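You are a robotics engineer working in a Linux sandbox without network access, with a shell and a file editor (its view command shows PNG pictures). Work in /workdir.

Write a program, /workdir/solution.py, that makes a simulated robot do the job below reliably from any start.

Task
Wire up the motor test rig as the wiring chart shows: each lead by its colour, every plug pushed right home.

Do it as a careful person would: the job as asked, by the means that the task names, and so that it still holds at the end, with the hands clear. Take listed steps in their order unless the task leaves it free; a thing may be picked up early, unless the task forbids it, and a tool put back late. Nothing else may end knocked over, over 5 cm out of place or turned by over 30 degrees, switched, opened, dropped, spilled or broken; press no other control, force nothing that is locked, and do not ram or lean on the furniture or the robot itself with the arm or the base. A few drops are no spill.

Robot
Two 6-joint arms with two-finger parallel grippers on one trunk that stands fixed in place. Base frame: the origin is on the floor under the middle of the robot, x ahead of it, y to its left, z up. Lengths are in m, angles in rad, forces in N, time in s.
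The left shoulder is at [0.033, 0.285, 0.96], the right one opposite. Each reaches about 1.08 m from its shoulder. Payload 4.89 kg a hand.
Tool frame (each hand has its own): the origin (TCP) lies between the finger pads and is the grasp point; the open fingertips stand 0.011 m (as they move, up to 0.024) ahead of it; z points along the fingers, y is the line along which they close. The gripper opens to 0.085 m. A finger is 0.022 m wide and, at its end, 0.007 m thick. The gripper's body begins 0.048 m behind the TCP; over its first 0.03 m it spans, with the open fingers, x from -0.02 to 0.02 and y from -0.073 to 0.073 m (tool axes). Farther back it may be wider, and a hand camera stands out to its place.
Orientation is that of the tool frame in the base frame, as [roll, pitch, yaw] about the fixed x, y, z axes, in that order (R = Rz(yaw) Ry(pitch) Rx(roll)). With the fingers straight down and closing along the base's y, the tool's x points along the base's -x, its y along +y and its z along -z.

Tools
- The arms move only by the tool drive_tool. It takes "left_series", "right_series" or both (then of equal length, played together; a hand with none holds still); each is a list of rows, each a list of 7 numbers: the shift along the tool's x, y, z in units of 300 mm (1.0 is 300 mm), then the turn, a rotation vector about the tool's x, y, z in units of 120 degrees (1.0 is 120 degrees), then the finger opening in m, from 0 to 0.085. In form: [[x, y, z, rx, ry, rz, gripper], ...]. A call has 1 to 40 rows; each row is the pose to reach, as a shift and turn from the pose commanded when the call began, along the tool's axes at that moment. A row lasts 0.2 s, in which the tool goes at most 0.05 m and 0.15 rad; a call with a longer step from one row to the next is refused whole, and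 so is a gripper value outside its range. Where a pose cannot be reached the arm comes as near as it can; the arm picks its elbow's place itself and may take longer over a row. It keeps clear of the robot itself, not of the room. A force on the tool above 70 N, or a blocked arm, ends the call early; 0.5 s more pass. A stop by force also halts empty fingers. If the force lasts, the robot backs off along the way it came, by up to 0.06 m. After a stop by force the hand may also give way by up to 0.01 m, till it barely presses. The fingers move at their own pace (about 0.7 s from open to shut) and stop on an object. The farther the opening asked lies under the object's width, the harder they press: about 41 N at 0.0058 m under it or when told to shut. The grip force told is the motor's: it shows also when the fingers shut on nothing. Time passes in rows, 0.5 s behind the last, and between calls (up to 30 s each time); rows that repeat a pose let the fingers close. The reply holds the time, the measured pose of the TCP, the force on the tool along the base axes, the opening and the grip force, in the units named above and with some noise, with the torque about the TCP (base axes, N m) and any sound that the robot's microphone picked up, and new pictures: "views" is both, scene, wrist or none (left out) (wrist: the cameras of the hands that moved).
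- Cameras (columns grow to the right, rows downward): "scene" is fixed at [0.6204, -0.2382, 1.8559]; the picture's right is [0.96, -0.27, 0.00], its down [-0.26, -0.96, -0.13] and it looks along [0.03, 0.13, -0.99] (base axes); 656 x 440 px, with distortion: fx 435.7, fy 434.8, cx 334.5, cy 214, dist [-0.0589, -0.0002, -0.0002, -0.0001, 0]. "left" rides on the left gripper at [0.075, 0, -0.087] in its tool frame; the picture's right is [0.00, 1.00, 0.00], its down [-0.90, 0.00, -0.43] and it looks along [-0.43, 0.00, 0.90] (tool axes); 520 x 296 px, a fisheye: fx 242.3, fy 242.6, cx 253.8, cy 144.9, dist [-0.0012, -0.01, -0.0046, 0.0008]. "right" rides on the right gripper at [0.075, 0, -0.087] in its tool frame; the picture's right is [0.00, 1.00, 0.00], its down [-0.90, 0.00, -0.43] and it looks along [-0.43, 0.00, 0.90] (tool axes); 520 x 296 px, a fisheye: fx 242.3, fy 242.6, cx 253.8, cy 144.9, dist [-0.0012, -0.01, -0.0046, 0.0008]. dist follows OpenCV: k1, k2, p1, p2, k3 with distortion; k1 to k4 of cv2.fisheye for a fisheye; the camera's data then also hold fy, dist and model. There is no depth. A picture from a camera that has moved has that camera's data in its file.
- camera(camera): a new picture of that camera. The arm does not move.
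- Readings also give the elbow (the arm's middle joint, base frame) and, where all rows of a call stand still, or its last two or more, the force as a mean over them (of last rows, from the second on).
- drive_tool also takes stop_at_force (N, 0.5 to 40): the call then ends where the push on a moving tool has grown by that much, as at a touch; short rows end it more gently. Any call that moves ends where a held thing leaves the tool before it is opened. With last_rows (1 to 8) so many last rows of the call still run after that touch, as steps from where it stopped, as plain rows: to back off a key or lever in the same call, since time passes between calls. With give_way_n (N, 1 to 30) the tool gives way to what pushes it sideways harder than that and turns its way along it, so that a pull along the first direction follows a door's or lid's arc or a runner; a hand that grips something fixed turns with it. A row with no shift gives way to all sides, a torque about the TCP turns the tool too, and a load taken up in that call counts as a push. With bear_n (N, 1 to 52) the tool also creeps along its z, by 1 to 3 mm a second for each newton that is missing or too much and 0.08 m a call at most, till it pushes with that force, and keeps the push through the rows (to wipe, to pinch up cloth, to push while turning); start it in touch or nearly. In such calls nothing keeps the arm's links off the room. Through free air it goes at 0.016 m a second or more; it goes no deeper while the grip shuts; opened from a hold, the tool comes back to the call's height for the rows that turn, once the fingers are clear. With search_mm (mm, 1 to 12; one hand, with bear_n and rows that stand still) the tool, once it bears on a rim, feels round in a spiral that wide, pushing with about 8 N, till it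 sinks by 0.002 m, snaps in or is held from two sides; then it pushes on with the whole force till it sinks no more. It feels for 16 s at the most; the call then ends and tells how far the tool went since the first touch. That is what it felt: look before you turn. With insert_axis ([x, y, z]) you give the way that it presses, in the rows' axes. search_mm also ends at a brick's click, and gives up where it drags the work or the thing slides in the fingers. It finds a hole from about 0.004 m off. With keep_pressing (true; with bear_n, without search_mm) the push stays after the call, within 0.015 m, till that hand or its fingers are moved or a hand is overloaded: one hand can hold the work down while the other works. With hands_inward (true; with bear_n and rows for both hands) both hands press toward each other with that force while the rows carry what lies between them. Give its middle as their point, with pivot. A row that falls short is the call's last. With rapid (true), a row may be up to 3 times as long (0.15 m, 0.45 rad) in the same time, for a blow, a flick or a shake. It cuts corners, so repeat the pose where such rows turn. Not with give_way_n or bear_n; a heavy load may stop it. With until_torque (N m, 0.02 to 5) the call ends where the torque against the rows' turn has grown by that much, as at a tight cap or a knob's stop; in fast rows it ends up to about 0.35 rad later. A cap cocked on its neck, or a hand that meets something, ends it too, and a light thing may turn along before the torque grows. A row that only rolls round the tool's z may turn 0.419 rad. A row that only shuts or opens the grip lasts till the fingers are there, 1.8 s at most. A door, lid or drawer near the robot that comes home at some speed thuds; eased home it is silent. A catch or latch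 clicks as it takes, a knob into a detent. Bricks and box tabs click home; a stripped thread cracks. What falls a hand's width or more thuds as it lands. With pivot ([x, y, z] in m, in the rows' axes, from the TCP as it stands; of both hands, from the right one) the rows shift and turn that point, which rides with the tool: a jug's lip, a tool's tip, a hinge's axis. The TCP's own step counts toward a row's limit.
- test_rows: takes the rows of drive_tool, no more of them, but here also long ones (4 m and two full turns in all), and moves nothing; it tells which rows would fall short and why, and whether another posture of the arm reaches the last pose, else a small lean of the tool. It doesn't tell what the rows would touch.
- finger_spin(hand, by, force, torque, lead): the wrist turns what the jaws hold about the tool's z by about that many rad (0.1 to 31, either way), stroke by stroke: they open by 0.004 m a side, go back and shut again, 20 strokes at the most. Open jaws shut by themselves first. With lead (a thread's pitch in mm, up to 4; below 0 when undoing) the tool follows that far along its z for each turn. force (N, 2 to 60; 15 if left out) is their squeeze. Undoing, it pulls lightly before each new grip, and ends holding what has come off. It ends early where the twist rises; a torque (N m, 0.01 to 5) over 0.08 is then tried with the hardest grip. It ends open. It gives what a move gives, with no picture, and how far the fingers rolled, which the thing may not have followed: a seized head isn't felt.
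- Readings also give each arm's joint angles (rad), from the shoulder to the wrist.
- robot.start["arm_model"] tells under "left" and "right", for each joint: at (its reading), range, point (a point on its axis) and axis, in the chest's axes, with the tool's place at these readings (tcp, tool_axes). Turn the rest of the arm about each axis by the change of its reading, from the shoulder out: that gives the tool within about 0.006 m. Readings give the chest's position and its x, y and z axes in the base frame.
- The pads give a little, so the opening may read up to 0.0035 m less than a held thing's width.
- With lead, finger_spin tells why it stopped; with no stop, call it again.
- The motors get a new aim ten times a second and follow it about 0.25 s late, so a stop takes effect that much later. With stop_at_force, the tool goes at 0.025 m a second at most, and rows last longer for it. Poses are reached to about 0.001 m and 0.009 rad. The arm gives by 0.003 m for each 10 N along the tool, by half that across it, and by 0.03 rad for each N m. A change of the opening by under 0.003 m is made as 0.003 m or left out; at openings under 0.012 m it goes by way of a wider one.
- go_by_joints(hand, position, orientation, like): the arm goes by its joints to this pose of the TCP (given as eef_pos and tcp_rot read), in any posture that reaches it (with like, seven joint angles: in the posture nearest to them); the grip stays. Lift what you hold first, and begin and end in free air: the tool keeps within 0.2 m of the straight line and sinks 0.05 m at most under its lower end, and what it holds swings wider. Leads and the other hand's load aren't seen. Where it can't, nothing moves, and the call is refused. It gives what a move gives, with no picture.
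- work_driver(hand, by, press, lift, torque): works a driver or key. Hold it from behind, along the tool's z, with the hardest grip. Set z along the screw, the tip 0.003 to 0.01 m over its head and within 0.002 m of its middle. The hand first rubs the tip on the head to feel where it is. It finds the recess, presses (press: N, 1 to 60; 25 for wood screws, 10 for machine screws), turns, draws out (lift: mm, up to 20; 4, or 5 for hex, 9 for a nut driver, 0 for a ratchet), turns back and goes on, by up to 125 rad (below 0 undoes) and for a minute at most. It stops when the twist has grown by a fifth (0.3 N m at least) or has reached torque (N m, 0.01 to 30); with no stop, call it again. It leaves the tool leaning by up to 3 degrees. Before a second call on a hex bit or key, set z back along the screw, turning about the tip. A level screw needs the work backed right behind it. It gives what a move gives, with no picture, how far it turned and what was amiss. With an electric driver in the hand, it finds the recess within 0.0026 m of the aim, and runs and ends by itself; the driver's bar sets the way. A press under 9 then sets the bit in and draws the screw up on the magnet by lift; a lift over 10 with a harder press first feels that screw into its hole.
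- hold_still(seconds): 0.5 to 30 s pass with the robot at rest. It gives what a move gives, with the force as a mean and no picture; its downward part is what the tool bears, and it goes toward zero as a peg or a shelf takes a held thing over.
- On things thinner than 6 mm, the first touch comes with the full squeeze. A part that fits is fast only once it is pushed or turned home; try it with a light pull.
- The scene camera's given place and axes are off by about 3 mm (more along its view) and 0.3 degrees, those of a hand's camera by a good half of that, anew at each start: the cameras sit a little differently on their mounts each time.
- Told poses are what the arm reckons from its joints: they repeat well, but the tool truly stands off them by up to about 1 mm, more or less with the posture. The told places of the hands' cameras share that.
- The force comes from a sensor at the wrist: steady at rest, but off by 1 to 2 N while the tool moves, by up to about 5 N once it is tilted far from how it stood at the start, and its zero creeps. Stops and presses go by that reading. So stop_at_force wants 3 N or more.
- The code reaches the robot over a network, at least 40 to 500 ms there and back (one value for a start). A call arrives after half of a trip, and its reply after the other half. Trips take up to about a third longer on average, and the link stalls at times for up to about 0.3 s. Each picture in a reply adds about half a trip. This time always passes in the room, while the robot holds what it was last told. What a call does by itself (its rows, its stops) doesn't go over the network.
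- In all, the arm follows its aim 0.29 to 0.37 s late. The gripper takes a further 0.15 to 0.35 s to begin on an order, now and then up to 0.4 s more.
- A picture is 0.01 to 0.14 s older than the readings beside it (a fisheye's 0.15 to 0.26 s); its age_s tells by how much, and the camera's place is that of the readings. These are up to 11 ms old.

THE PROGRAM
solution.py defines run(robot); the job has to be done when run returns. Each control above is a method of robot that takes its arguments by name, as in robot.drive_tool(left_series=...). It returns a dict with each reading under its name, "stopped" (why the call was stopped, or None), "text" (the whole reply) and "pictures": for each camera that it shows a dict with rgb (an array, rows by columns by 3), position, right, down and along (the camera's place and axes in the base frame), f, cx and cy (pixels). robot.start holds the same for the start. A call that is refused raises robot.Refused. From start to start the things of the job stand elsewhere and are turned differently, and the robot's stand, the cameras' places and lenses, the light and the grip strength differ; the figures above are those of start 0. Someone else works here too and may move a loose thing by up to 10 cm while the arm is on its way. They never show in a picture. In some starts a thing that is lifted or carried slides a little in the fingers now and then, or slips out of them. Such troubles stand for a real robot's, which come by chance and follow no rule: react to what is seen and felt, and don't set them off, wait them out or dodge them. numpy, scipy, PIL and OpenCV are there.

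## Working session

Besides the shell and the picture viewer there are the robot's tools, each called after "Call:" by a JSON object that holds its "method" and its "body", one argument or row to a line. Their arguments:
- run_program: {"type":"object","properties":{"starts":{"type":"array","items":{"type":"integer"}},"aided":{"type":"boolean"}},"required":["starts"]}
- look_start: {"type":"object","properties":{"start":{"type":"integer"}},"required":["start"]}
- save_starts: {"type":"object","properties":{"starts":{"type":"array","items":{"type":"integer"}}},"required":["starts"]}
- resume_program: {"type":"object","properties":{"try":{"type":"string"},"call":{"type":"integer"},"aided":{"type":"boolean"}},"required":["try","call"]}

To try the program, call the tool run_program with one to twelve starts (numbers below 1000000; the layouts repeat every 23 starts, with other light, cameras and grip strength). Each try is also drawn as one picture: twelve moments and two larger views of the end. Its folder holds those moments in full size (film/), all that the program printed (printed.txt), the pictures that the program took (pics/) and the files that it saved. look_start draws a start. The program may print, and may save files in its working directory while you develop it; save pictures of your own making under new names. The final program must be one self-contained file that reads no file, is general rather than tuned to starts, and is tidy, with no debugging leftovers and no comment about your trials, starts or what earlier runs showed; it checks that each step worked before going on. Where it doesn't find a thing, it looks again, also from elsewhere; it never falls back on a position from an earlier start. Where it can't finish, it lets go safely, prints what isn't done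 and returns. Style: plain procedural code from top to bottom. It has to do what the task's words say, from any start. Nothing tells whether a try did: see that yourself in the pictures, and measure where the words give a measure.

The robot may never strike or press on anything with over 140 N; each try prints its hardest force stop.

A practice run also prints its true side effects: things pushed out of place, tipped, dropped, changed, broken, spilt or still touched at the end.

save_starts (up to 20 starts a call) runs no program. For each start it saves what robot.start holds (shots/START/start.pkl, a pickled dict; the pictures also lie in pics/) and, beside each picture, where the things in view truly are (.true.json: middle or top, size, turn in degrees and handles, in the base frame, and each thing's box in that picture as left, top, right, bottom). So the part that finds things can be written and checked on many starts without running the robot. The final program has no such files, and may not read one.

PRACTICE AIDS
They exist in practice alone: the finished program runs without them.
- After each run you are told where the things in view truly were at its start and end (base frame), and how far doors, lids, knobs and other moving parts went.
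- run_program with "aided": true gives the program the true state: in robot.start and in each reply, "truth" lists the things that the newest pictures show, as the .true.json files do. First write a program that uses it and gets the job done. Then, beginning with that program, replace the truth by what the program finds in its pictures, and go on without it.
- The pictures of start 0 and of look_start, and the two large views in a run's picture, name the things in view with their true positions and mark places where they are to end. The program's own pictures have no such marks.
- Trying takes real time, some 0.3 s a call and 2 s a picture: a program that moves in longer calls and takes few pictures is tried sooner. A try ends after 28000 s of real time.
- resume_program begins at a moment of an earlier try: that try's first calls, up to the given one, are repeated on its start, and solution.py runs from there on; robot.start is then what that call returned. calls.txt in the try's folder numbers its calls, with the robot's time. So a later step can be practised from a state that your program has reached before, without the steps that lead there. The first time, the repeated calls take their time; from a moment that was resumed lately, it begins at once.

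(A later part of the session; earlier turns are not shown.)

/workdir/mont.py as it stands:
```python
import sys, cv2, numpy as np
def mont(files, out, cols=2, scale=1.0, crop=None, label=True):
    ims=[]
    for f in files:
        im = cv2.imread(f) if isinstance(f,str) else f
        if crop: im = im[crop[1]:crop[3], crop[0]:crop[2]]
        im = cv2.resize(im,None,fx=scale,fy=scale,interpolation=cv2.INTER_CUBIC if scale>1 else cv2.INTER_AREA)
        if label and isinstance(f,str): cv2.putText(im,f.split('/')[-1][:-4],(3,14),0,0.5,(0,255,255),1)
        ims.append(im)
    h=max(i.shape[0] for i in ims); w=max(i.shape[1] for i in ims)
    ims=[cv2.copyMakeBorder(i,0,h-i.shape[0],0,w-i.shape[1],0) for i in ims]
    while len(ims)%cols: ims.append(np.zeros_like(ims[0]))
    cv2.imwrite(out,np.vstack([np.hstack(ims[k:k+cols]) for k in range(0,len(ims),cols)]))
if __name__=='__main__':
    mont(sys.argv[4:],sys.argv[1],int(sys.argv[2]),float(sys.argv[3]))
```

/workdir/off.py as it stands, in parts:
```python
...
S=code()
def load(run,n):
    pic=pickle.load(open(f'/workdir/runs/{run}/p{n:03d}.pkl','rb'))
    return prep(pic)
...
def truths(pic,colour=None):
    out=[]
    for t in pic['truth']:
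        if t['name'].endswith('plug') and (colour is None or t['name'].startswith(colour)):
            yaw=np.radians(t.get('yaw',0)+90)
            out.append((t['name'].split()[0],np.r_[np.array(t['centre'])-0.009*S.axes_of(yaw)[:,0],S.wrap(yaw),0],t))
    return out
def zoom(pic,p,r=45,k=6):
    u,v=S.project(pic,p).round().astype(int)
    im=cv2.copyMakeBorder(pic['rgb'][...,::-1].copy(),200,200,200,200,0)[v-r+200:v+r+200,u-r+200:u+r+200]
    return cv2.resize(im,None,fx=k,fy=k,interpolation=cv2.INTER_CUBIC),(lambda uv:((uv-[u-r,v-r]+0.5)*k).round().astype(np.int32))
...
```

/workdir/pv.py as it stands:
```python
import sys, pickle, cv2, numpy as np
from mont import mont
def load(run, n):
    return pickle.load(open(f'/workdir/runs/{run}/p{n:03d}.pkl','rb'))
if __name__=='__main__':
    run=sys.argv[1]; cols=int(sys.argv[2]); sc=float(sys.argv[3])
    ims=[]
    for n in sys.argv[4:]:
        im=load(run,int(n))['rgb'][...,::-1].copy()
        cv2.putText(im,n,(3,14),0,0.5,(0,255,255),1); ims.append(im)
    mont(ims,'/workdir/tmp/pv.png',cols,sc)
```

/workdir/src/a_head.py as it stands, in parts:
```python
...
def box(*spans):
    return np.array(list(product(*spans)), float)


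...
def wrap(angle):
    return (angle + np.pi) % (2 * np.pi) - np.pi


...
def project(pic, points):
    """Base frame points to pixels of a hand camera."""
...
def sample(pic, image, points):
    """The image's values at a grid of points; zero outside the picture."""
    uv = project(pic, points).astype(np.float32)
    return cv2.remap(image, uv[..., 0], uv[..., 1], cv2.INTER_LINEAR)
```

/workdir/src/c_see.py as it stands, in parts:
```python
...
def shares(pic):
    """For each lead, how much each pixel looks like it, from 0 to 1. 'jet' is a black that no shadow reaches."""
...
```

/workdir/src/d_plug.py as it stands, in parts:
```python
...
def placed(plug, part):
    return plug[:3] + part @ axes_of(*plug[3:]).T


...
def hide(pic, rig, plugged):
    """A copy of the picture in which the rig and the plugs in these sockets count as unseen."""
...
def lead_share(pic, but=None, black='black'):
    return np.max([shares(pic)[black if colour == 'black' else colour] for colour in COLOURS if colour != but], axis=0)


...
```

View /workdir/tmp/pv.png

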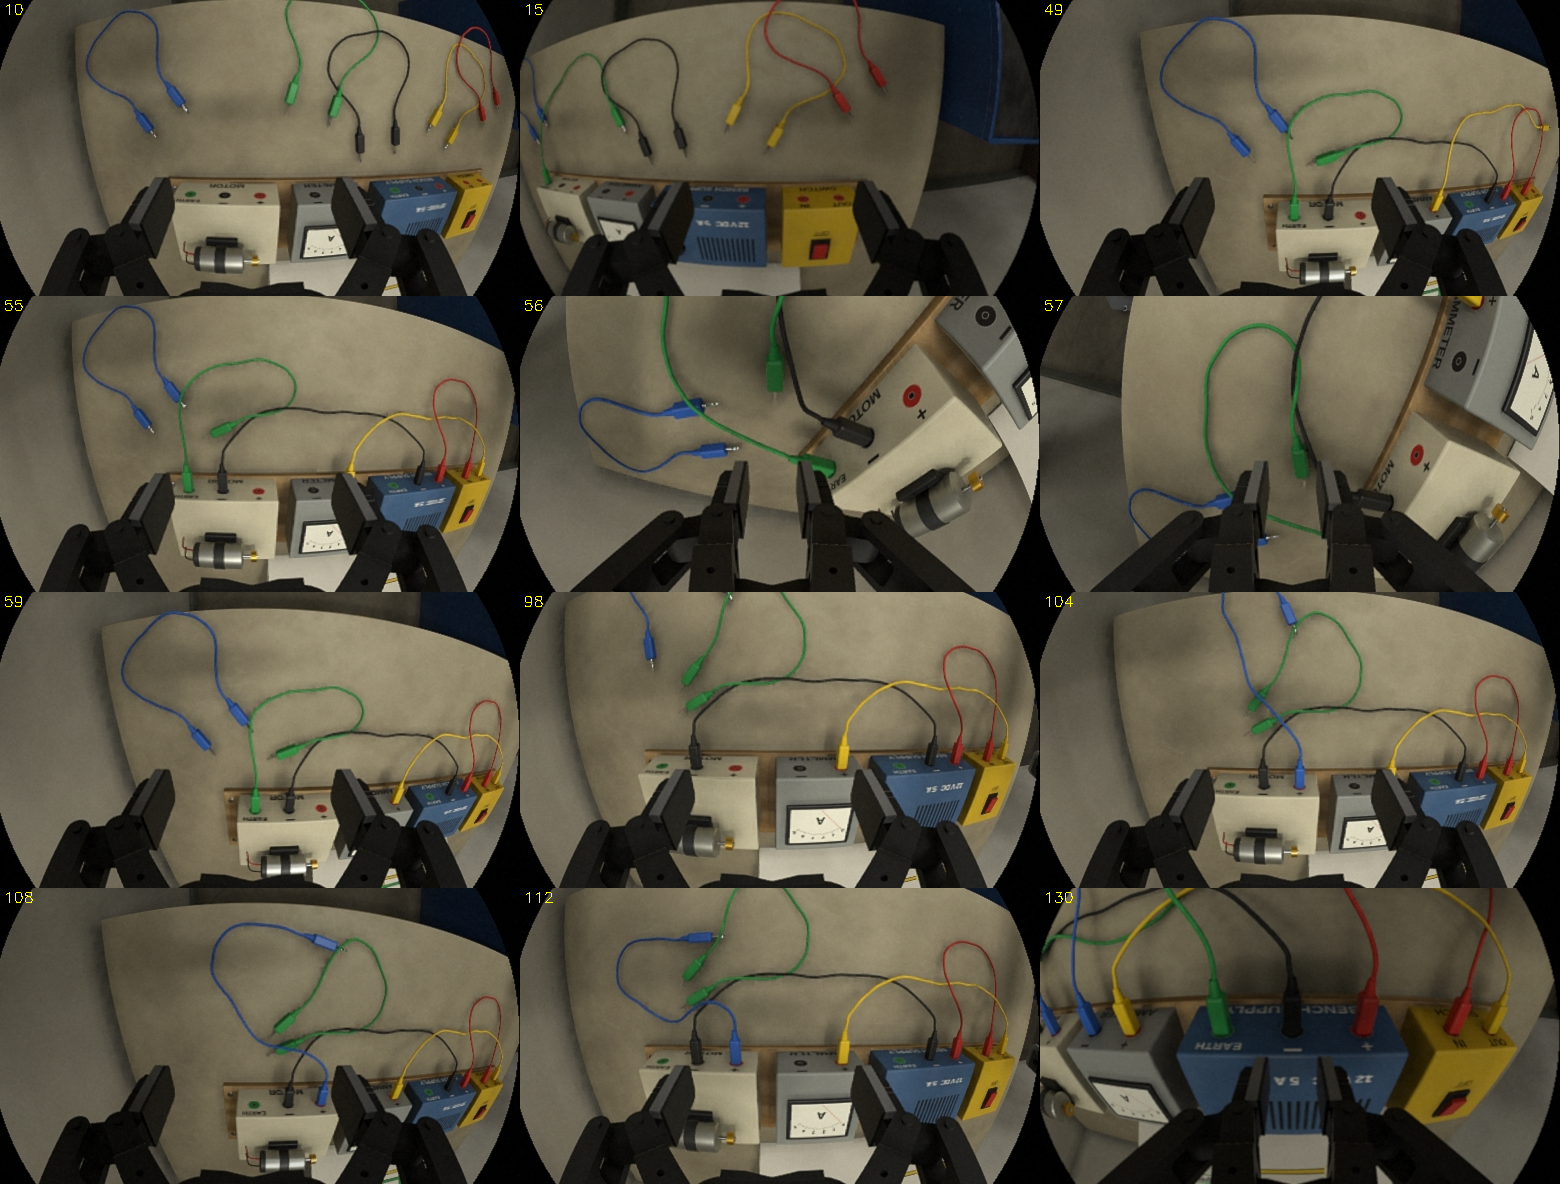

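```bash
cd /workdir && python3 pv.py 011_start95 3 1.0 66 67 70 74 78 101 && cp tmp/pv.png tmp/pv1.png; python3 odd.py 011_start105 | cut -c1-420 | head -5; grep -A9 "^off.*" runs/011_start109/log.txt | grep -A1 "^off" | grep -o "w0.0[0-9]*" | tr '\n' ' '; grep -A1 "^off" runs/011_start105/log.txt | grep -o "w0.0[0-9]*" | tr '\n' ' '
```

```text
== 011_start105 16 rounds 'blue', 'blue', 'black', 'green'): 119})
ROUND 2 | socket 3 black [ 0.788 -0.074 0.748 1.008 0. ] | p023 high r black [ 0.79 -0.072 0.747 0.998 -0.002] ov 0.75 err [-0.4 -0.7 -0.3 -0.8 -0.1] | way (0.1, (0.0)) 0 | p024 down r black [ 0.789 -0.071 0.747 1.022 -0.003] ov 0.41 err [ 0.3 -0.1 0.3 0.5 -0.2] | off [ 0.0007 0.0007 -0.0001] 0 | take missed [0.1]
ROUND 3 missing {2} | socket 3 black [ 0.79 -0.073 0.748 1.009 0. ] | p027 high r black [ 0.79 -0.073 0.747 0.996 -0.001] ov 0.79 err [-0.3 -1.2 0. -0.9 -0.1] | way (0.1, (0.0)) 10 | p028 down r black [ 0.79 -0.071 0.747 1.015 -0.004] ov 0.39 err [ 0.7 -0.3 0.3 0.2 -0.2] | off [ 0.001 0.0009 -0.0001] 0 | take missed [0.1]
ROUND 4 | socket 3 black [ 0.788 -0.073 0.748 1.015 0. ] | p031 high r black [ 0.789 -0.072 0.747 0.998 -0.001] ov 0.75 err [-0.6 -0.5 -0.1 -0.8 -0.1] | way (0.1, (0.0)) 0 | p032 down r black [ 0.79 -0.071 0.747 1.019 -0.003] ov 0.44 err [ 0.9 -0.3 0.3 0.4 -0.2] | off [ 0.0014 0.0003 -0.0001] 0 | take missed [0.1] | tug right 0.0 [ 0.735 -0.127 0.748 0.445 0. ] [ 0.666 -0.087 0.748] 0.076 | tug right 0.0 [ 0.735 -0.1
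ROUND 8 | socket 7 blue [ 0.77 -0.452 0.748 -1.032 0. ] | take blocked [] | tug right 0.0 [ 0.746 -0.413 0.748 -0.795 -0. ] [ 0.642 -0.353 0.748] 0.046 | tug right 0.0 [ 0.746 -0.409 0.748 -0.75 -0. ] [ 0.642 -0.349 0.748] 0.049 | [ c154 t289.3 r [ 0.744 -0.408 0.764] e[-0.2 0.1 2.2] F[-0. 0. 1.] w0.0260 stopped in row 7 (right hand): the force on the tool changed by as much as w] | cord 0.0029
w0.0140 w0.0140 w0.0140 w0.0140 w0.0140 w0.0140 w0.0140 w0.0140 w0.0140 w0.0140 w0.0140 w0.0196 w0.0192 w0.0196 w0.0196 w0.0140 w0.0140 w0.0140 w0.0140 w0.0140 w0.0140 w0.0140 w0.0140 w0.0140 w0.0140 
```

View /workdir/tmp/pv1.png

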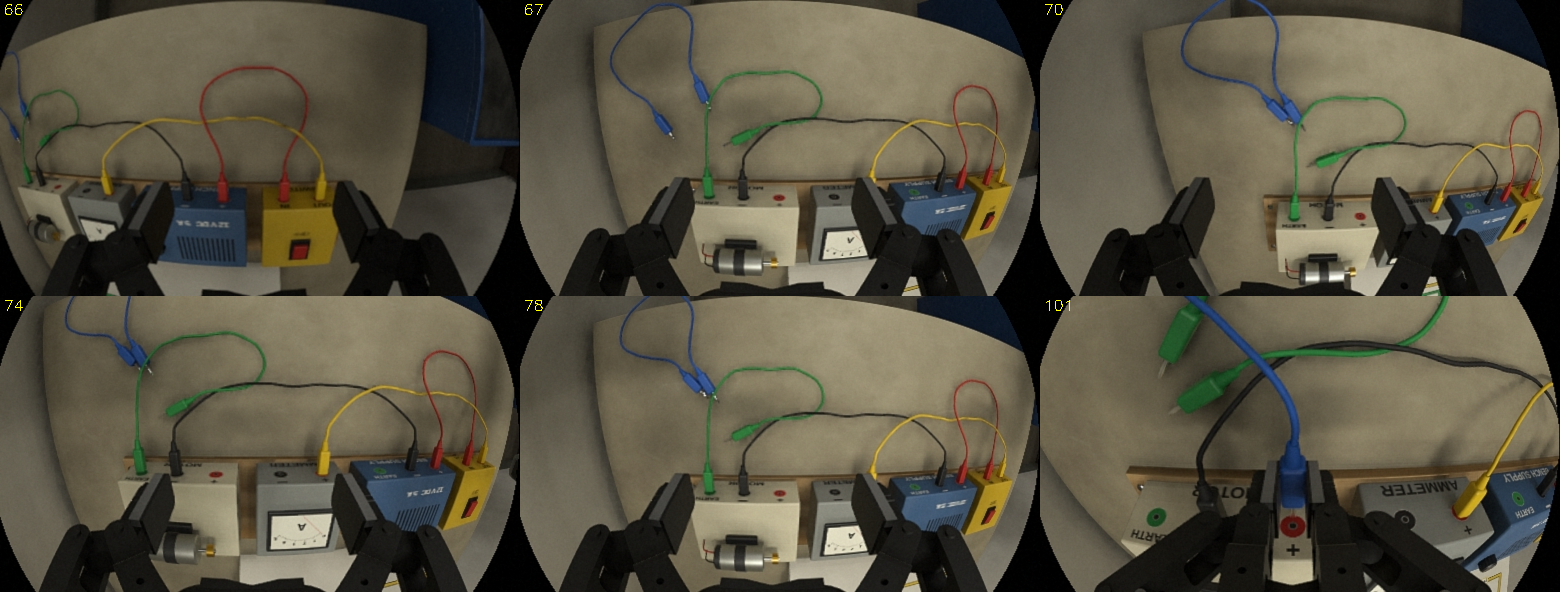

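```bash
cd /workdir && cat > stats.py <<'EOF'
import re,glob,sys,numpy as np,collections
np.set_printoptions(precision=1,suppress=True,linewidth=200)
D=collections.defaultdict(list); big=[]
for f in sorted(sum((glob.glob(f'runs/{p}/log.txt') for p in sys.argv[1:]),[])):
    for l in open(f):
        m=re.match(r'  p(\d+) (high|down|front) (\w) (\w+) \[.*?\] ov ([\d.]+) err \[(.*?)\](?: held-err \[(.*?)\])?',l)
        if not m: continue
        e=np.array(m[6].split(),float); k='black' if m[4]=='black' else 'col'
        D[m[2],k].append(np.r_[float(m[5])*100,e])
        if m[7]:
            h=np.array(m[7].split(),float); D['held',k].append(np.r_[0,h])
            if abs(h[0])>3 or abs(h[2])>1.8 or abs(h[4])>3 or abs(h[1])>1.5: big.append((f.split('/')[1],m[1],m[4],m[5],e,h))
for k in sorted(D):
    a=np.array(D[k]); print(k,len(a)); print('   p2',np.percentile(a,2,0),'med',np.median(a,0),'p98',np.percentile(a,98,0))
for b in big: print(*b)
EOF
python3 stats.py '010_*' '011_*'; grep -l "left the\|slip\|no longer" runs/01[01]_*/log.txt; grep -h "TEXT" runs/01[01]_*/log.txt | cut -c1-80 | sort | uniq -c
```

```text
('down', 'black') 51
   p2 [41.  -2.1 -1.1 -2.3 -2.1 -5. ] med [66.  -0.7  0.1  0.3  0.3 -0.1] p98 [78.   3.4  1.4  1.7  2.2  0.1]
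('down', 'col') 146
   p2 [85.  -2.8 -1.  -0.9 -0.9 -1. ] med [93.  -1.   0.1  0.4  0.   0. ] p98 [96.   0.1  1.1  1.7  1.   0.1]
('front', 'black') 36
   p2 [58.5 -0.8 -1.5 -1.2 -4.5 -6.9] med [81.5  0.3 -0.2  0.2 -0.4 -0.2] p98 [88.6  3.2  3.5  1.7  5.2  1.3]
('front', 'col') 145
   p2 [91.  -1.1 -0.8 -1.2 -0.9 -1.2] med [95.   0.   0.   0.3 -0.1 -0.1] p98 [97.   1.8  1.2  1.7  0.9  3.5]
('held', 'black') 36
   p2 [ 0.  -2.1 -0.9 -1.  -0.8 -6.5] med [ 0.  -0.6 -0.1  0.5  0.   0. ] p98 [0.  1.2 1.5 1.8 0.6 1.5]
('held', 'col') 145
   p2 [ 0.  -3.  -0.7 -1.4 -0.6 -1.1] med [ 0.  -1.   0.1  0.3  0.   0. ] p98 [0.  0.5 1.3 1.7 0.5 3.1]
('high', 'black') 60
   p2 [ 72.5  -3.6  -1.5  -3.2  -0.9 -11.4] med [83.  -0.5 -0.2 -0.3  0.  -0.1] p98 [89.   1.2  1.   1.5  2.2  0.2]
('high', 'col') 173
   p2 [90.4 -2.5 -1.6 -1.5 -0.9 -3.1] med [95.  -0.7 -0.2  0.4 -0.1  0. ] p98 [96.   0.7  1.2  1.3  0.7  0.1]
010_start47 069 blue 0.97 [-0.  -0.1 -0.5  0.7  3.9] [-0.5  0.3 -0.5  0.1  3.8]
010_start57 013 green 0.97 [-1.7  0.2  0.3  0.2  6.3] [-1.3  0.3  0.2  0.1  6.1]
011_start104 031 black 0.70 [ 0.8 -0.   0.1 -4.3  0. ] [-1.5  1.9  0.2 -0.6  0.1]
011_start105 090 yellow 0.92 [-0.9 -1.1  2.1 -0.1  0.3] [-3.9 -0.9  1.7 -0.6 -0.2]
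011_start108 061 blue 0.97 [-0.5 -0.4  0.3 -0.1  4.3] [-0.6 -0.5  0.3  0.   4.2]
011_start109 056 yellow 0.94 [ 1.2 -0.3  1.1 -0.9  0.5] [-4.  -0.3  0.8 -0.6 -0. ]
011_start109 095 black 0.71 [  7.5   0.5   1.5   3.6 -16.9] [  2.   -0.3   1.5   0.1 -17. ]
011_start94 031 black 0.83 [ 0.3  1.4  1.8  1.4 -0.1] [-1.9  0.9  1.9 -0.1 -0.1]
011_start97 034 yellow 0.92 [-0.  -0.6  1.1 -0.3  0.3] [-3.3 -0.5  0.8 -0.2 -0.2]
      2       TEXT ['heard: pop'] 'pop'
    179       TEXT ['heard: snap'] 'snap'
      1       TEXT ['left hand out of reach, approached as far as the arm can: row 3 (ro
```

```bash
cd /workdir
cat > t31.py <<'EOF'
from off import *
from mont import mont
import re,sys
np.set_printoptions(precision=3,suppress=True,linewidth=200)
LINK=0.005
def trace_cord(pic, colour, start, yaws):
    own = S.shares(pic)[colour] if colour != 'black' else (S.shares(pic)['black'] + S.shares(pic)['jet']) / 2
    own = np.minimum(1.5*own,1) * pic['clear']
    evidence = np.maximum(own, 0.4 * np.minimum(1.5*S.lead_share(pic, colour, 'jet'),1)).astype(np.float32)
    turns = np.linspace(-0.5, 0.5, 9)
    paths, yaws, scores = np.tile(start, (len(yaws), 1, 1)), np.asarray(yaws), np.zeros(len(yaws))
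    for _ in range(50):
        yaws = yaws[:, None] + turns
        points = paths[:, -1:] + LINK * np.stack([np.cos(yaws), np.sin(yaws), 0 * yaws], -1)
        scores = scores[:, None] + S.sample(pic, evidence, points) - 2.0 * turns ** 2
        order = np.argsort(-scores.ravel())
        states = np.c_[points.reshape(-1, 3)[order] / 0.0015, yaws.ravel()[order] / 0.2].round()
        keep = order[np.sort(np.unique(states, axis=0, return_index=True)[1])[:150]]
        paths = np.concatenate([paths[keep // len(turns)], points.reshape(-1, 1, 3)[keep]], axis=1)
        yaws, scores = yaws.ravel()[keep], scores.ravel()[keep]
    shows = S.sample(pic, own.astype(np.float32), paths[:1])[0]
    return paths[0, :np.argmax(np.cumsum(shows - 0.3)) + 1], shows
def tugs(pats):
    for f in sorted(sum((glob.glob(f'runs/{p}/log.txt') for p in pats),[])):
        run=f.split('/')[1]; R=re.split(r'^(?=ROUND)',open(f).read(),flags=re.M)
        calls={}
        for g in sorted(glob.glob(f'runs/{run}/p*.pkl')): calls[int(g[-7:-4])]=pickle.load(open(g,'rb'))['call']
        for k,r in enumerate(R[1:],1):
            m=re.search(r'socket (\d) (\w+) \[(.*?)\]',r); t=re.findall(r'tug (\w+) (\S+) \[(.*?)\] \[(.*?)\]',r)
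            if not m or not t or '\ncord ' not in r: continue
            c0=int(re.search(r'      c(\d+)',r)[1]); c1=int(re.findall(r'      c(\d+)',r)[-1])
            before=[n for n in calls if calls[n]<c0][-2:]; after=[n for n in calls if calls[n]>c1][:2]
            last=r.split('\ncord ')[1].split('\n')[1]
            yield dict(run=run,round=k-1,index=int(m[1]),colour=m[2],plug=np.array(m[3].split(),float),hand=t[-1][0],hold=np.array(t[-1][2].split(),float),end=np.array(t[-1][3].split(),float),before=before,after=after,stopped='stopped' in last)
if __name__=='__main__':
    T=list(tugs(['010_*','011_*'])); pickle.dump(T,open('tmp/tugs.pkl','wb')); print(len(T))
    ims=[]; seen=set()
    for t in T:
        key=(t['run'],*(t['plug'][:2]*100).round())
        if key in seen: continue
        seen.add(key)
        pics=[load(t['run'],n) for n in t['before']]; pics=[S.hide(p,p['rig'],p['plugged']) for p in pics]; plug=t['plug']
        pic=min(pics,key=lambda p:np.linalg.norm(p['position']-plug[:3]))
        path,shows=trace_cord(pic,t['colour'],S.placed(plug,np.array([-0.031,0,-0.003])),[plug[3]+np.pi])
        im,f=zoom(pic,path[len(path)//3],r=85,k=1)
        for q in f(S.project(pic,path))[::2]: cv2.circle(im,tuple(map(int,q)),1,(255,255,255),-1)
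        ims.append(im)
    mont(ims,'tmp/a.png',8,1.15); print(len(ims))
EOF
python3 t31.py
```

```text
62
52
```

View /workdir/tmp/a.png

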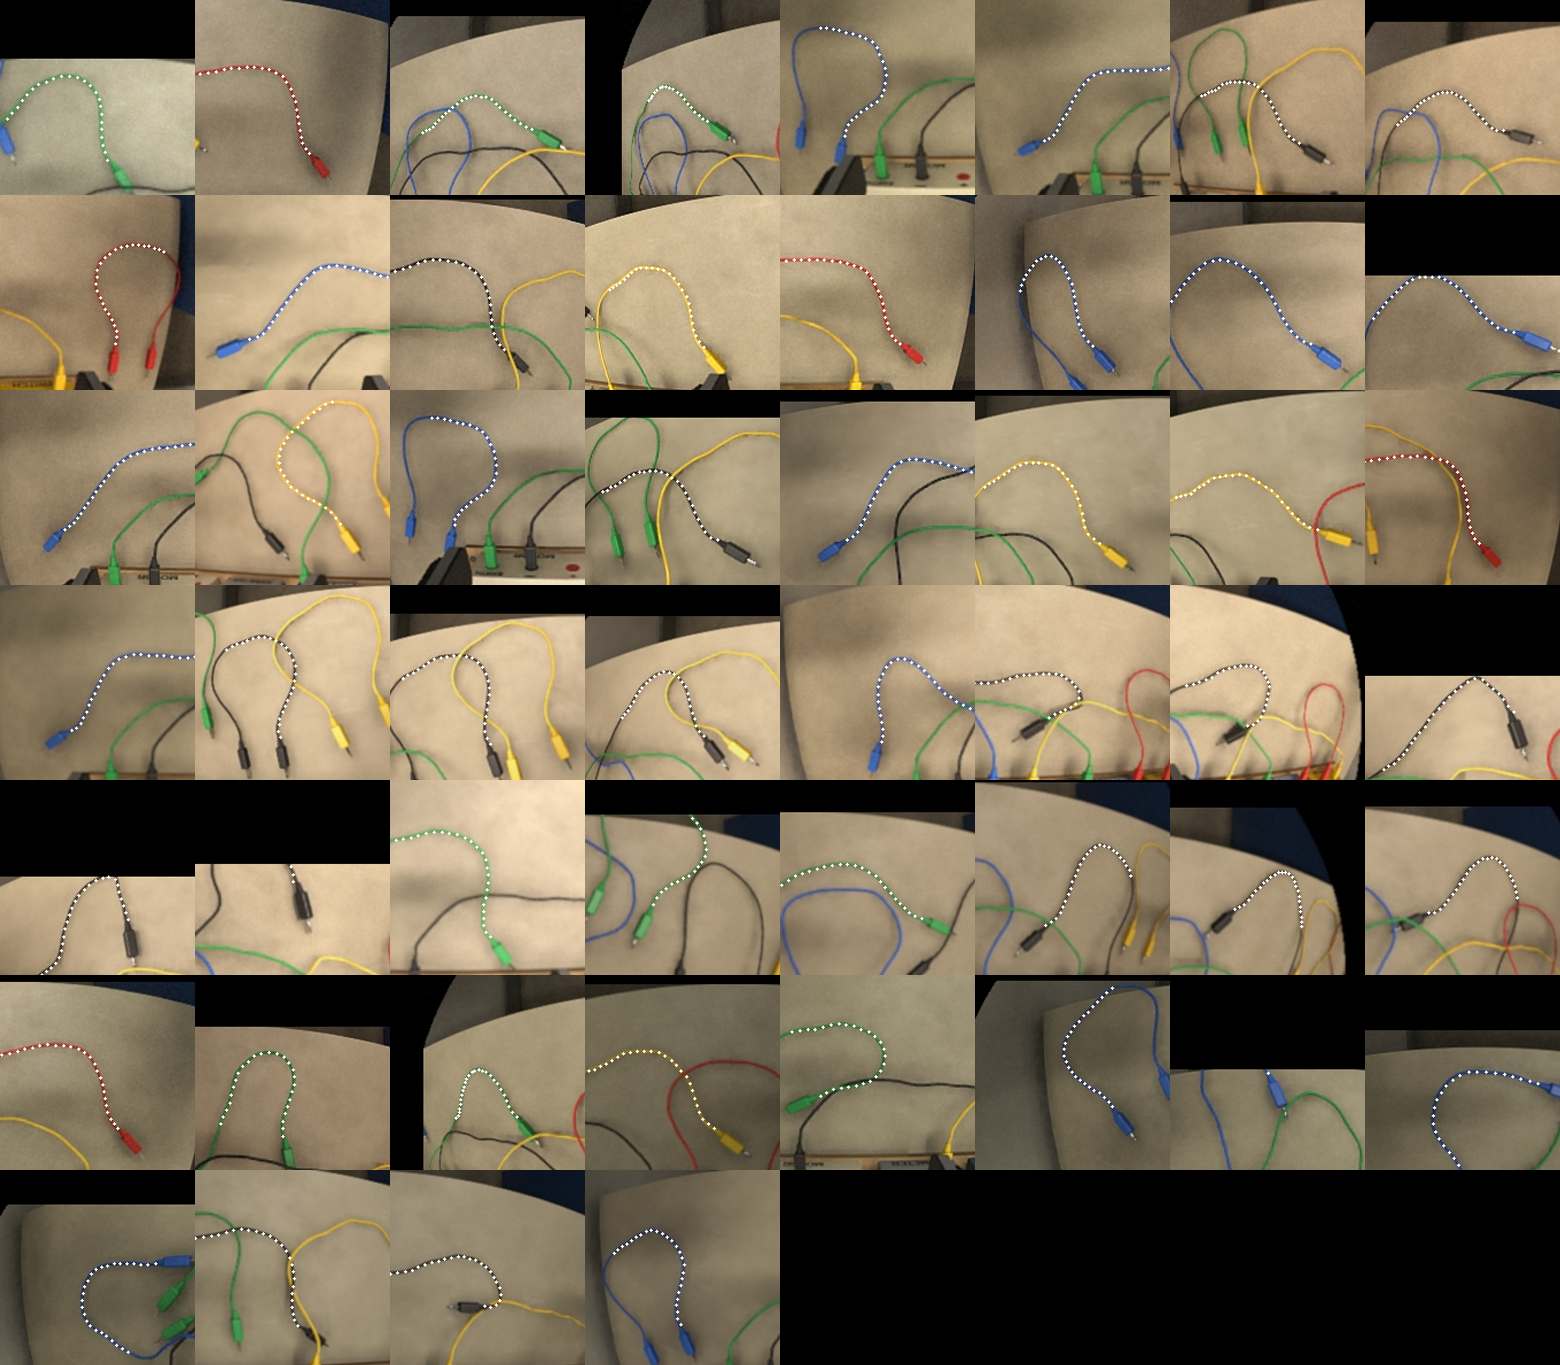

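```bash
cd /workdir && cat > t32.py <<'EOF'
from t31 import *
T=pickle.load(open('tmp/tugs.pkl','rb'))
def trail(rope, ends):
    """rope: hold first, plug's nose last"""
    links=np.linalg.norm(np.diff(rope,axis=0),axis=1); start=rope[0].copy()
    rope=np.repeat(rope[:,None],len(ends),axis=1)
    for t in np.linspace(0,1,25)[1:]:
        rope[0]=start+t*(ends-start)
        for i,link in enumerate(links):
            d=rope[i+1]-rope[i]; rope[i+1]=rope[i]+d*link/np.linalg.norm(d,axis=1)[:,None]
    return rope
rows=[]
for t in T:
    if t['stopped'] or len(t['after'])<2: continue
    pics=[load(t['run'],n) for n in t['before']]; pics=[S.hide(p,p['rig'],p['plugged']) for p in pics]; plug=t['plug']
    pic=min(pics,key=lambda p:np.linalg.norm(p['position']-plug[:3]))
    path,shows=trace_cord(pic,t['colour'],S.placed(plug,np.array([-0.031,0,-0.003])),[plug[3]+np.pi])
    d=np.linalg.norm(path[:,:2]-t['hold'][:2],axis=1); k=d.argmin()
    if d[k]>0.008 or np.linalg.norm(t['hold'][:2]-plug[:2])<0.005: continue
    after=[p for n in t['after'] for c,p,_ in truths(pickle.load(open(f"runs/{t['run']}/p{n:03d}.pkl",'rb')),t['colour']) if p[2]<0.77]
    out=f"{t['run']} r{t['round']:2d} s={k*5:3d} yaw0 {plug[3]:5.2f} hold {t['hold'][3]:5.2f} pull {np.arctan2(*(t['hold'][:2]-t['end'][:2])[::-1]):5.2f} {np.linalg.norm(t['hold'][:2]-t['end'][:2]):.2f}"
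    E=[]
    for nose,skip in ((0.012,3),(0.012,6),(0.0,3)):
        rope=np.r_[path[k:0:-skip],path[:1],[S.placed(plug,np.array([nose,0,-0.003]))]]
        if k==0: rope=rope[-2:]
        r=trail(rope,(t['end']-[0,0,0.003])[None])[:,0]; dv=r[-1]-r[-2]; dv/=np.linalg.norm(dv); mid=r[-2]+0.031*dv; yaw=np.arctan2(dv[1],dv[0])
        if not after: continue
        a=min(after,key=lambda p:np.linalg.norm(p[:2]-mid[:2]))
        out+=f" | err {((mid-a[:3])[:2]*1000).round(0)} yaw {yaw:5.2f}"; E+=[np.linalg.norm((mid-a[:3])[:2]),abs(S.wrap(yaw-a[3]))]
    if after: print(out,f'true {a[3]:5.2f}'); rows.append(E)
print(np.median(rows,0),np.mean(rows,0))
EOF
python3 t32.py
```

```text
010_start47 r 8 s= 15 yaw0  0.58 hold  0.31 pull -1.31 0.12 | err [-13. -66.] yaw -1.03 | err [-13. -66.] yaw -1.03 | err [-17. -68.] yaw -1.18 true  1.10
010_start57 r 9 s= 15 yaw0  0.79 hold  0.58 pull  1.31 0.12 | err [-22.  15.] yaw  1.25 | err [-22.  15.] yaw  1.25 | err [-23.  15.] yaw  1.28 true  0.72
010_start57 r13 s= 30 yaw0  1.03 hold  1.01 pull  1.05 0.05 | err [-5.  4.] yaw  1.05 | err [-5.  4.] yaw  1.06 | err [-5.  4.] yaw  1.06 true  0.94
010_start57 r14 s= 45 yaw0  0.96 hold  0.82 pull  0.52 0.08 | err [ 5. -6.] yaw  0.75 | err [ 5. -6.] yaw  0.74 | err [ 6. -7.] yaw  0.71 true  0.79
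010_start58 r 7 s= 85 yaw0 -0.38 hold -0.80 pull  0.00 0.12 | err [10. 24.] yaw -0.43 | err [10. 21.] yaw -0.40 | err [11. 25.] yaw -0.40 true -0.14
010_start58 r10 s=120 yaw0 -1.17 hold -1.01 pull -1.05 0.12 | err [-7. -6.] yaw -0.83 | err [-6. -5.] yaw -0.85 | err [-7. -6.] yaw -0.82 true -1.20
010_start59 r 2 s= 15 yaw0  1.02 hold  0.80 pull -0.78 0.12 | err [ -5. -46.] yaw -0.50 | err [ -5. -46.] yaw -0.50 | err [ -8. -49.] yaw -0.65 true  1.45
010_start59 r 7 s= 30 yaw0  1.28 hold  0.87 pull -0.25 0.08 | err [ 31. -46.] yaw  0.40 | err [ 31. -43.] yaw  0.41 | err [ 33. -51.] yaw  0.23 true  1.47
010_start59 r 9 s= 15 yaw0  0.06 hold  0.31 pull  0.79 0.12 | err [-12.  27.] yaw  0.69 | err [-12.  27.] yaw  0.69 | err [-12.  28.] yaw  0.73 true -0.23
010_start59 r12 s= 15 yaw0 -1.11 hold -0.93 pull -1.04 0.12 | err [-2. -3.] yaw -1.06 | err [-2. -3.] yaw -1.06 | err [-2. -3.] yaw -1.06 true -1.03
010_start64 r 4 s= 85 yaw0  0.90 hold  0.42 pull  0.78 0.12 | err [-8. 12.] yaw  0.59 | err [-7. 10.] yaw  0.61 | err [-8. 12.] yaw  0.59 true  0.93
010_start64 r 5 s= 15 yaw0  0.53 hold  0.30 pull -1.31 0.12 | err [-14. -66.] yaw -1.01 | err [-14. -66.] yaw -1.01 | err [-18. -69.] yaw -1.15 true  1.10
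010_start64 r 8 s= 20 yaw0  0.97 hold  0.66 pull  0.79 0.12 | err [ 8. -7.] yaw  0.80 | err [ 8. -7.] yaw  0.80 | err [ 9. -7.] yaw  0.79 true  1.05
010_start64 r11 s= 15 yaw0  0.68 hold  0.62 pull -1.05 0.12 | err [ -6. -64.] yaw -0.78 | err [ -6. -64.] yaw -0.78 | err [ -9. -66.] yaw -0.91 true  0.91
010_start64 r12 s= 15 yaw0  0.90 hold  0.85 pull -1.31 0.12 | err [ -4. -72.] yaw -0.86 | err [ -4. -72.] yaw -0.86 | err [-10. -76.] yaw -1.08 true  1.13
010_start64 r13 s= 30 yaw0  1.14 hold  0.90 pull -1.05 0.12 | err [ 12. -90.] yaw -0.44 | err [ 14. -87.] yaw -0.37 | err [  7. -96.] yaw -0.69 true  1.45
010_start64 r15 s= 45 yaw0 -0.84 hold -0.72 pull -0.26 0.12 | err [ 9. 23.] yaw -0.41 | err [ 9. 22.] yaw -0.41 | err [ 9. 24.] yaw -0.36 true -1.08
010_start69 r 2 s= 50 yaw0  0.52 hold  1.06 pull  1.31 0.12 | err [-33.  22.] yaw  1.18 | err [-32.  21.] yaw  1.17 | err [-35.  22.] yaw  1.24 true  0.54
011_start104 r 8 s= 80 yaw0 -0.38 hold -0.90 pull  0.00 0.12 | err [18. 36.] yaw -0.40 | err [18. 33.] yaw -0.39 | err [19. 37.] yaw -0.37 true -0.31
011_start105 r 4 s= 50 yaw0  1.01 hold  0.43 pull -0.53 0.08 | err [ 19. -53.] yaw  0.24 | err [ 20. -49.] yaw  0.25 | err [ 20. -57.] yaw  0.08 true  1.38
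011_start105 r 8 s= 20 yaw0 -1.03 hold -0.75 pull -0.52 0.12 | err [12. 11.] yaw -0.60 | err [12. 11.] yaw -0.60 | err [12. 12.] yaw -0.57 true -1.10
011_start105 r12 s= 15 yaw0  0.88 hold  0.62 pull -1.31 0.12 | err [ -8. -69.] yaw -0.90 | err [ -8. -69.] yaw -0.90 | err [-13. -73.] yaw -1.11 true  1.22
011_start105 r13 s= 40 yaw0  1.21 hold  0.67 pull  0.00 0.12 | err [ 35. -43.] yaw  0.23 | err [ 35. -42.] yaw  0.24 | err [ 36. -46.] yaw  0.14 true  1.57
011_start106 r 6 s=200 yaw0  0.83 hold -1.41 pull  1.30 0.12 | err [-17.  21.] yaw  0.63 | err [-12.  20.] yaw  0.69 | err [-17.  22.] yaw  0.65 true  1.17
011_start106 r10 s= 25 yaw0 -1.05 hold -0.70 pull -0.79 0.12 | err [15.  6.] yaw -0.82 | err [15.  7.] yaw -0.82 | err [16.  7.] yaw -0.80 true -1.17
011_start109 r 0 s= 15 yaw0  0.08 hold -0.23 pull -1.05 0.08 | err [-21. -33.] yaw -0.75 | err [-21. -33.] yaw -0.75 | err [-24. -36.] yaw -0.86 true  0.19
011_start109 r 4 s= 80 yaw0  0.27 hold -0.03 pull  1.57 0.12 | err [-48.  42.] yaw  0.65 | err [-41.  40.] yaw  0.67 | err [-50.  44.] yaw  0.74 true  0.66
011_start109 r 6 s= 55 yaw0  0.63 hold  0.23 pull  1.84 0.08 | err [-41.  19.] yaw  0.91 | err [-36.  20.] yaw  0.95 | err [-43.  21.] yaw  0.98 true  0.86
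011_start109 r12 s= 50 yaw0 -0.43 hold  0.08 pull -0.79 0.12 | err [-34.   1.] yaw -0.58 | err [-33.   2.] yaw -0.58 | err [-35.  -0.] yaw -0.62 true -0.38
011_start109 r15 s= 55 yaw0 -1.08 hold -0.23 pull  0.26 0.12 | err [ 5. 39.] yaw  0.03 | err [ 4. 37.] yaw  0.01 | err [ 4. 43.] yaw  0.14 true -0.38
011_start109 r19 s= 20 yaw0  0.27 hold  0.76 pull  1.84 0.08 | err [-32.  18.] yaw  1.34 | err [-31.  18.] yaw  1.33 | err [-37.  19.] yaw  1.51 true  0.14
011_start109 r22 s= 60 yaw0  0.18 hold  0.64 pull  1.57 0.08 | err [-25.   7.] yaw  0.63 | err [-20.   6.] yaw  0.66 | err [-27.   9.] yaw  0.72 true  0.28
011_start111 r 3 s= 15 yaw0  0.65 hold  0.35 pull -1.31 0.12 | err [-20. -61.] yaw -0.99 | err [-20. -61.] yaw -0.99 | err [-24. -63.] yaw -1.15 true  0.82
011_start113 r 1 s= 15 yaw0 -0.45 hold -0.70 pull -1.57 0.12 | err [-33. -14.] yaw -1.44 | err [-33. -14.] yaw -1.44 | err [-35. -14.] yaw -1.51 true -0.16
011_start113 r 5 s=110 yaw0  1.26 hold  1.23 pull  0.77 0.05 | err [ 8. -4.] yaw  1.06 | err [ 7. -4.] yaw  1.06 | err [ 9. -5.] yaw  1.02 true  1.33
011_start113 r 7 s= 25 yaw0 -0.78 hold -0.58 pull  0.26 0.12 | err [11. 43.] yaw  0.09 | err [11. 42.] yaw  0.07 | err [11. 45.] yaw  0.17 true -0.79
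011_start113 r 8 s= 30 yaw0 -0.77 hold -0.78 pull -2.88 0.12 | err [-76.  23.] yaw -2.37 | err [-75.  20.] yaw -2.32 | err [-80.  28.] yaw -2.58 true -1.03
011_start113 r14 s= 65 yaw0 -1.09 hold -0.57 pull -0.26 0.05 | err [ 9. 18.] yaw -0.89 | err [ 8. 16.] yaw -0.86 | err [10. 19.] yaw -0.84 true -0.99
011_start114 r 8 s= 15 yaw0  0.85 hold  0.60 pull  1.05 0.12 | err [-11.   8.] yaw  1.02 | err [-11.   8.] yaw  1.02 | err [-11.   8.] yaw  1.03 true  0.79
011_start94 r 7 s= 15 yaw0  0.26 hold -0.11 pull -1.57 0.12 | err [-39. -60.] yaw -1.31 | err [-39. -60.] yaw -1.31 | err [-44. -61.] yaw -1.44 true  0.61
011_start94 r 8 s= 30 yaw0  0.66 hold  0.30 pull  0.26 0.08 | err [  2. -19.] yaw  0.36 | err [  2. -19.] yaw  0.37 | err [  3. -20.] yaw  0.32 true  0.77
011_start95 r 6 s= 15 yaw0  0.88 hold  0.61 pull -1.05 0.12 | err [ 15. -66.] yaw -0.75 | err [ 15. -66.] yaw -0.75 | err [ 11. -69.] yaw -0.91 true  1.61
011_start95 r11 s= 15 yaw0  0.60 hold  0.81 pull -0.78 0.08 | err [  3. -50.] yaw -0.34 | err [  3. -50.] yaw -0.34 | err [  1. -54.] yaw -0.49 true  0.75
011_start95 r21 s= 30 yaw0  1.29 hold  1.34 pull  2.88 0.12 | err [-33. -29.] yaw  2.57 | err [-32. -27.] yaw  2.54 | err [-35. -33.] yaw  2.70 true  1.54
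011_start95 r22 s= 45 yaw0  1.55 hold  1.50 pull  0.80 0.05 | err [18. -9.] yaw  1.35 | err [17. -8.] yaw  1.33 | err [19. -9.] yaw  1.30 true  1.31
011_start97 r 3 s=120 yaw0  1.07 hold  0.85 pull  0.25 0.08 | err [-17.  38.] yaw  0.36 | err [-18.  37.] yaw  0.38 | err [-16.  35.] yaw  0.28 true  0.05
011_start97 r 5 s= 60 yaw0 -1.52 hold  0.56 pull  0.00 0.08 | err [27.  9.] yaw -0.57 | err [24.  7.] yaw -0.57 | err [30. 14.] yaw -0.38 true -0.02
011_start97 r10 s= 40 yaw0  0.27 hold -0.29 pull -0.79 0.12 | err [-21. -41.] yaw -0.60 | err [-20. -40.] yaw -0.59 | err [-22. -43.] yaw -0.68 true  0.26
[0.04  0.593 0.038 0.589 0.041 0.627] [0.039 0.849 0.038 0.842 0.041 0.923]
```

```bash
cd /workdir && cat > t33.py <<'EOF'
from off import *
import re
np.set_printoptions(precision=2,suppress=True,linewidth=200)
rows=[]
for f in sorted(glob.glob('runs/01[01]_*/log.txt')):
    run=f.split('/')[1]
    for m in re.finditer(r'p(\d+) down (\w) (\w+) \[(.*?)\]',open(f).read()):
        pic=load(run,int(m[1])); seen=np.array(m[4].split(),float)
        top=S.placed(seen, S.box(np.linspace(-0.011, 0.007, 10), (-0.004, 0, 0.004), [S.HALF_WIDTH]))
        v={c:S.sample(pic,S.shares(pic)[c],top[None])[0] for c in S.COLOURS if c!=m[3]}
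        c=max(v,key=lambda c:np.sort(v[c])[-3]); x=np.sort(v[c])[-3]
        if x>0.15: print(run,m[1],m[3],c,round(float(x),2),pic['rgb'][tuple(S.project(pic,top[v[c].argmax()]).round().astype(int)[::-1])])
EOF
python3 t33.py; grep -B3 -A12 "^push 0.03" runs/010_start57/log.txt | grep "push\|gap" | cut -c1-120 | head -8
```

```text
010_start47 034 black blue 0.3 [28 30 29]
010_start47 040 black blue 0.23 [37 38 37]
010_start57 019 black blue 0.25 [28 27 26]
010_start57 031 black green 0.19 [20 39 22]
010_start57 041 black blue 0.16 [37 36 35]
010_start57 045 black blue 0.15 [21 20 18]
010_start58 018 black blue 0.21 [34 33 29]
010_start58 030 black blue 0.24 [25 24 22]
010_start59 012 black blue 0.19 [38 35 31]
010_start59 056 black blue 0.18 [36 33 30]
010_start64 018 black blue 0.2 [38 36 33]
010_start64 064 black blue 0.18 [44 40 38]
010_start69 027 black blue 0.27 [47 43 39]
011_start104 018 black blue 0.21 [29 27 27]
011_start104 030 black blue 0.27 [29 27 26]
011_start105 012 black blue 0.18 [28 27 25]
011_start105 024 black blue 0.15 [26 25 22]
011_start105 028 black blue 0.19 [28 26 24]
011_start105 070 black blue 0.19 [34 32 30]
011_start106 018 black blue 0.24 [26 25 23]
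011_start106 030 black blue 0.16 [34 31 28]
011_start108 012 black blue 0.18 [25 23 22]
011_start109 012 black blue 0.37 [20 19 20]
011_start109 094 black blue 0.17 [43 40 35]
011_start111 012 black blue 0.28 [24 24 25]
011_start111 024 black blue 0.27 [33 33 32]
011_start113 012 black blue 0.24 [23 22 21]
011_start114 012 black blue 0.17 [32 31 27]
011_start94 030 black blue 0.17 [28 27 24]
011_start95 018 black blue 0.32 [10 10 11]
011_start95 024 black blue 0.24 [23 22 22]
011_start96 012 black blue 0.24 [29 28 25]
011_start96 042 black blue 0.16 [30 28 25]
011_start97 043 black blue 0.16 [34 32 30]
push 0.007 10 True depth 5.2 [-3.7 -0.8 -4.4] False
push 0.03 28 False depth 9.9 [-1.6 -0.6  0.1] False
  p014 gap 0.00771859588515994 r green [ 0.843 -0.351  0.793 -0.001  0.   ] ov 0.00 err [ 7.3 -0.3  1.9 -0.1  2. ]
push 0.03 38 True depth 19.5 [-33.5  -2.5   7.9] True
  p015 gap -0.001189679169898688 r green [ 0.843 -0.351  0.793 -0.001  0.   ] ov 0.00 err [-1.7 -0.3  1.  -0.1  1. ]
push 0.007 10 True depth 5.9 [-3.1 -0.3  1.2] False
push 0.03 28 False depth 19.1 [-4.2 -0.9  2.1] True
  p021 gap -0.002273297177914857 l black [ 0.844  0.046  0.793 -0.001  0.   ] ov 0.00 err [-1.2  1.2  0.7 -0.1  0. ]
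```

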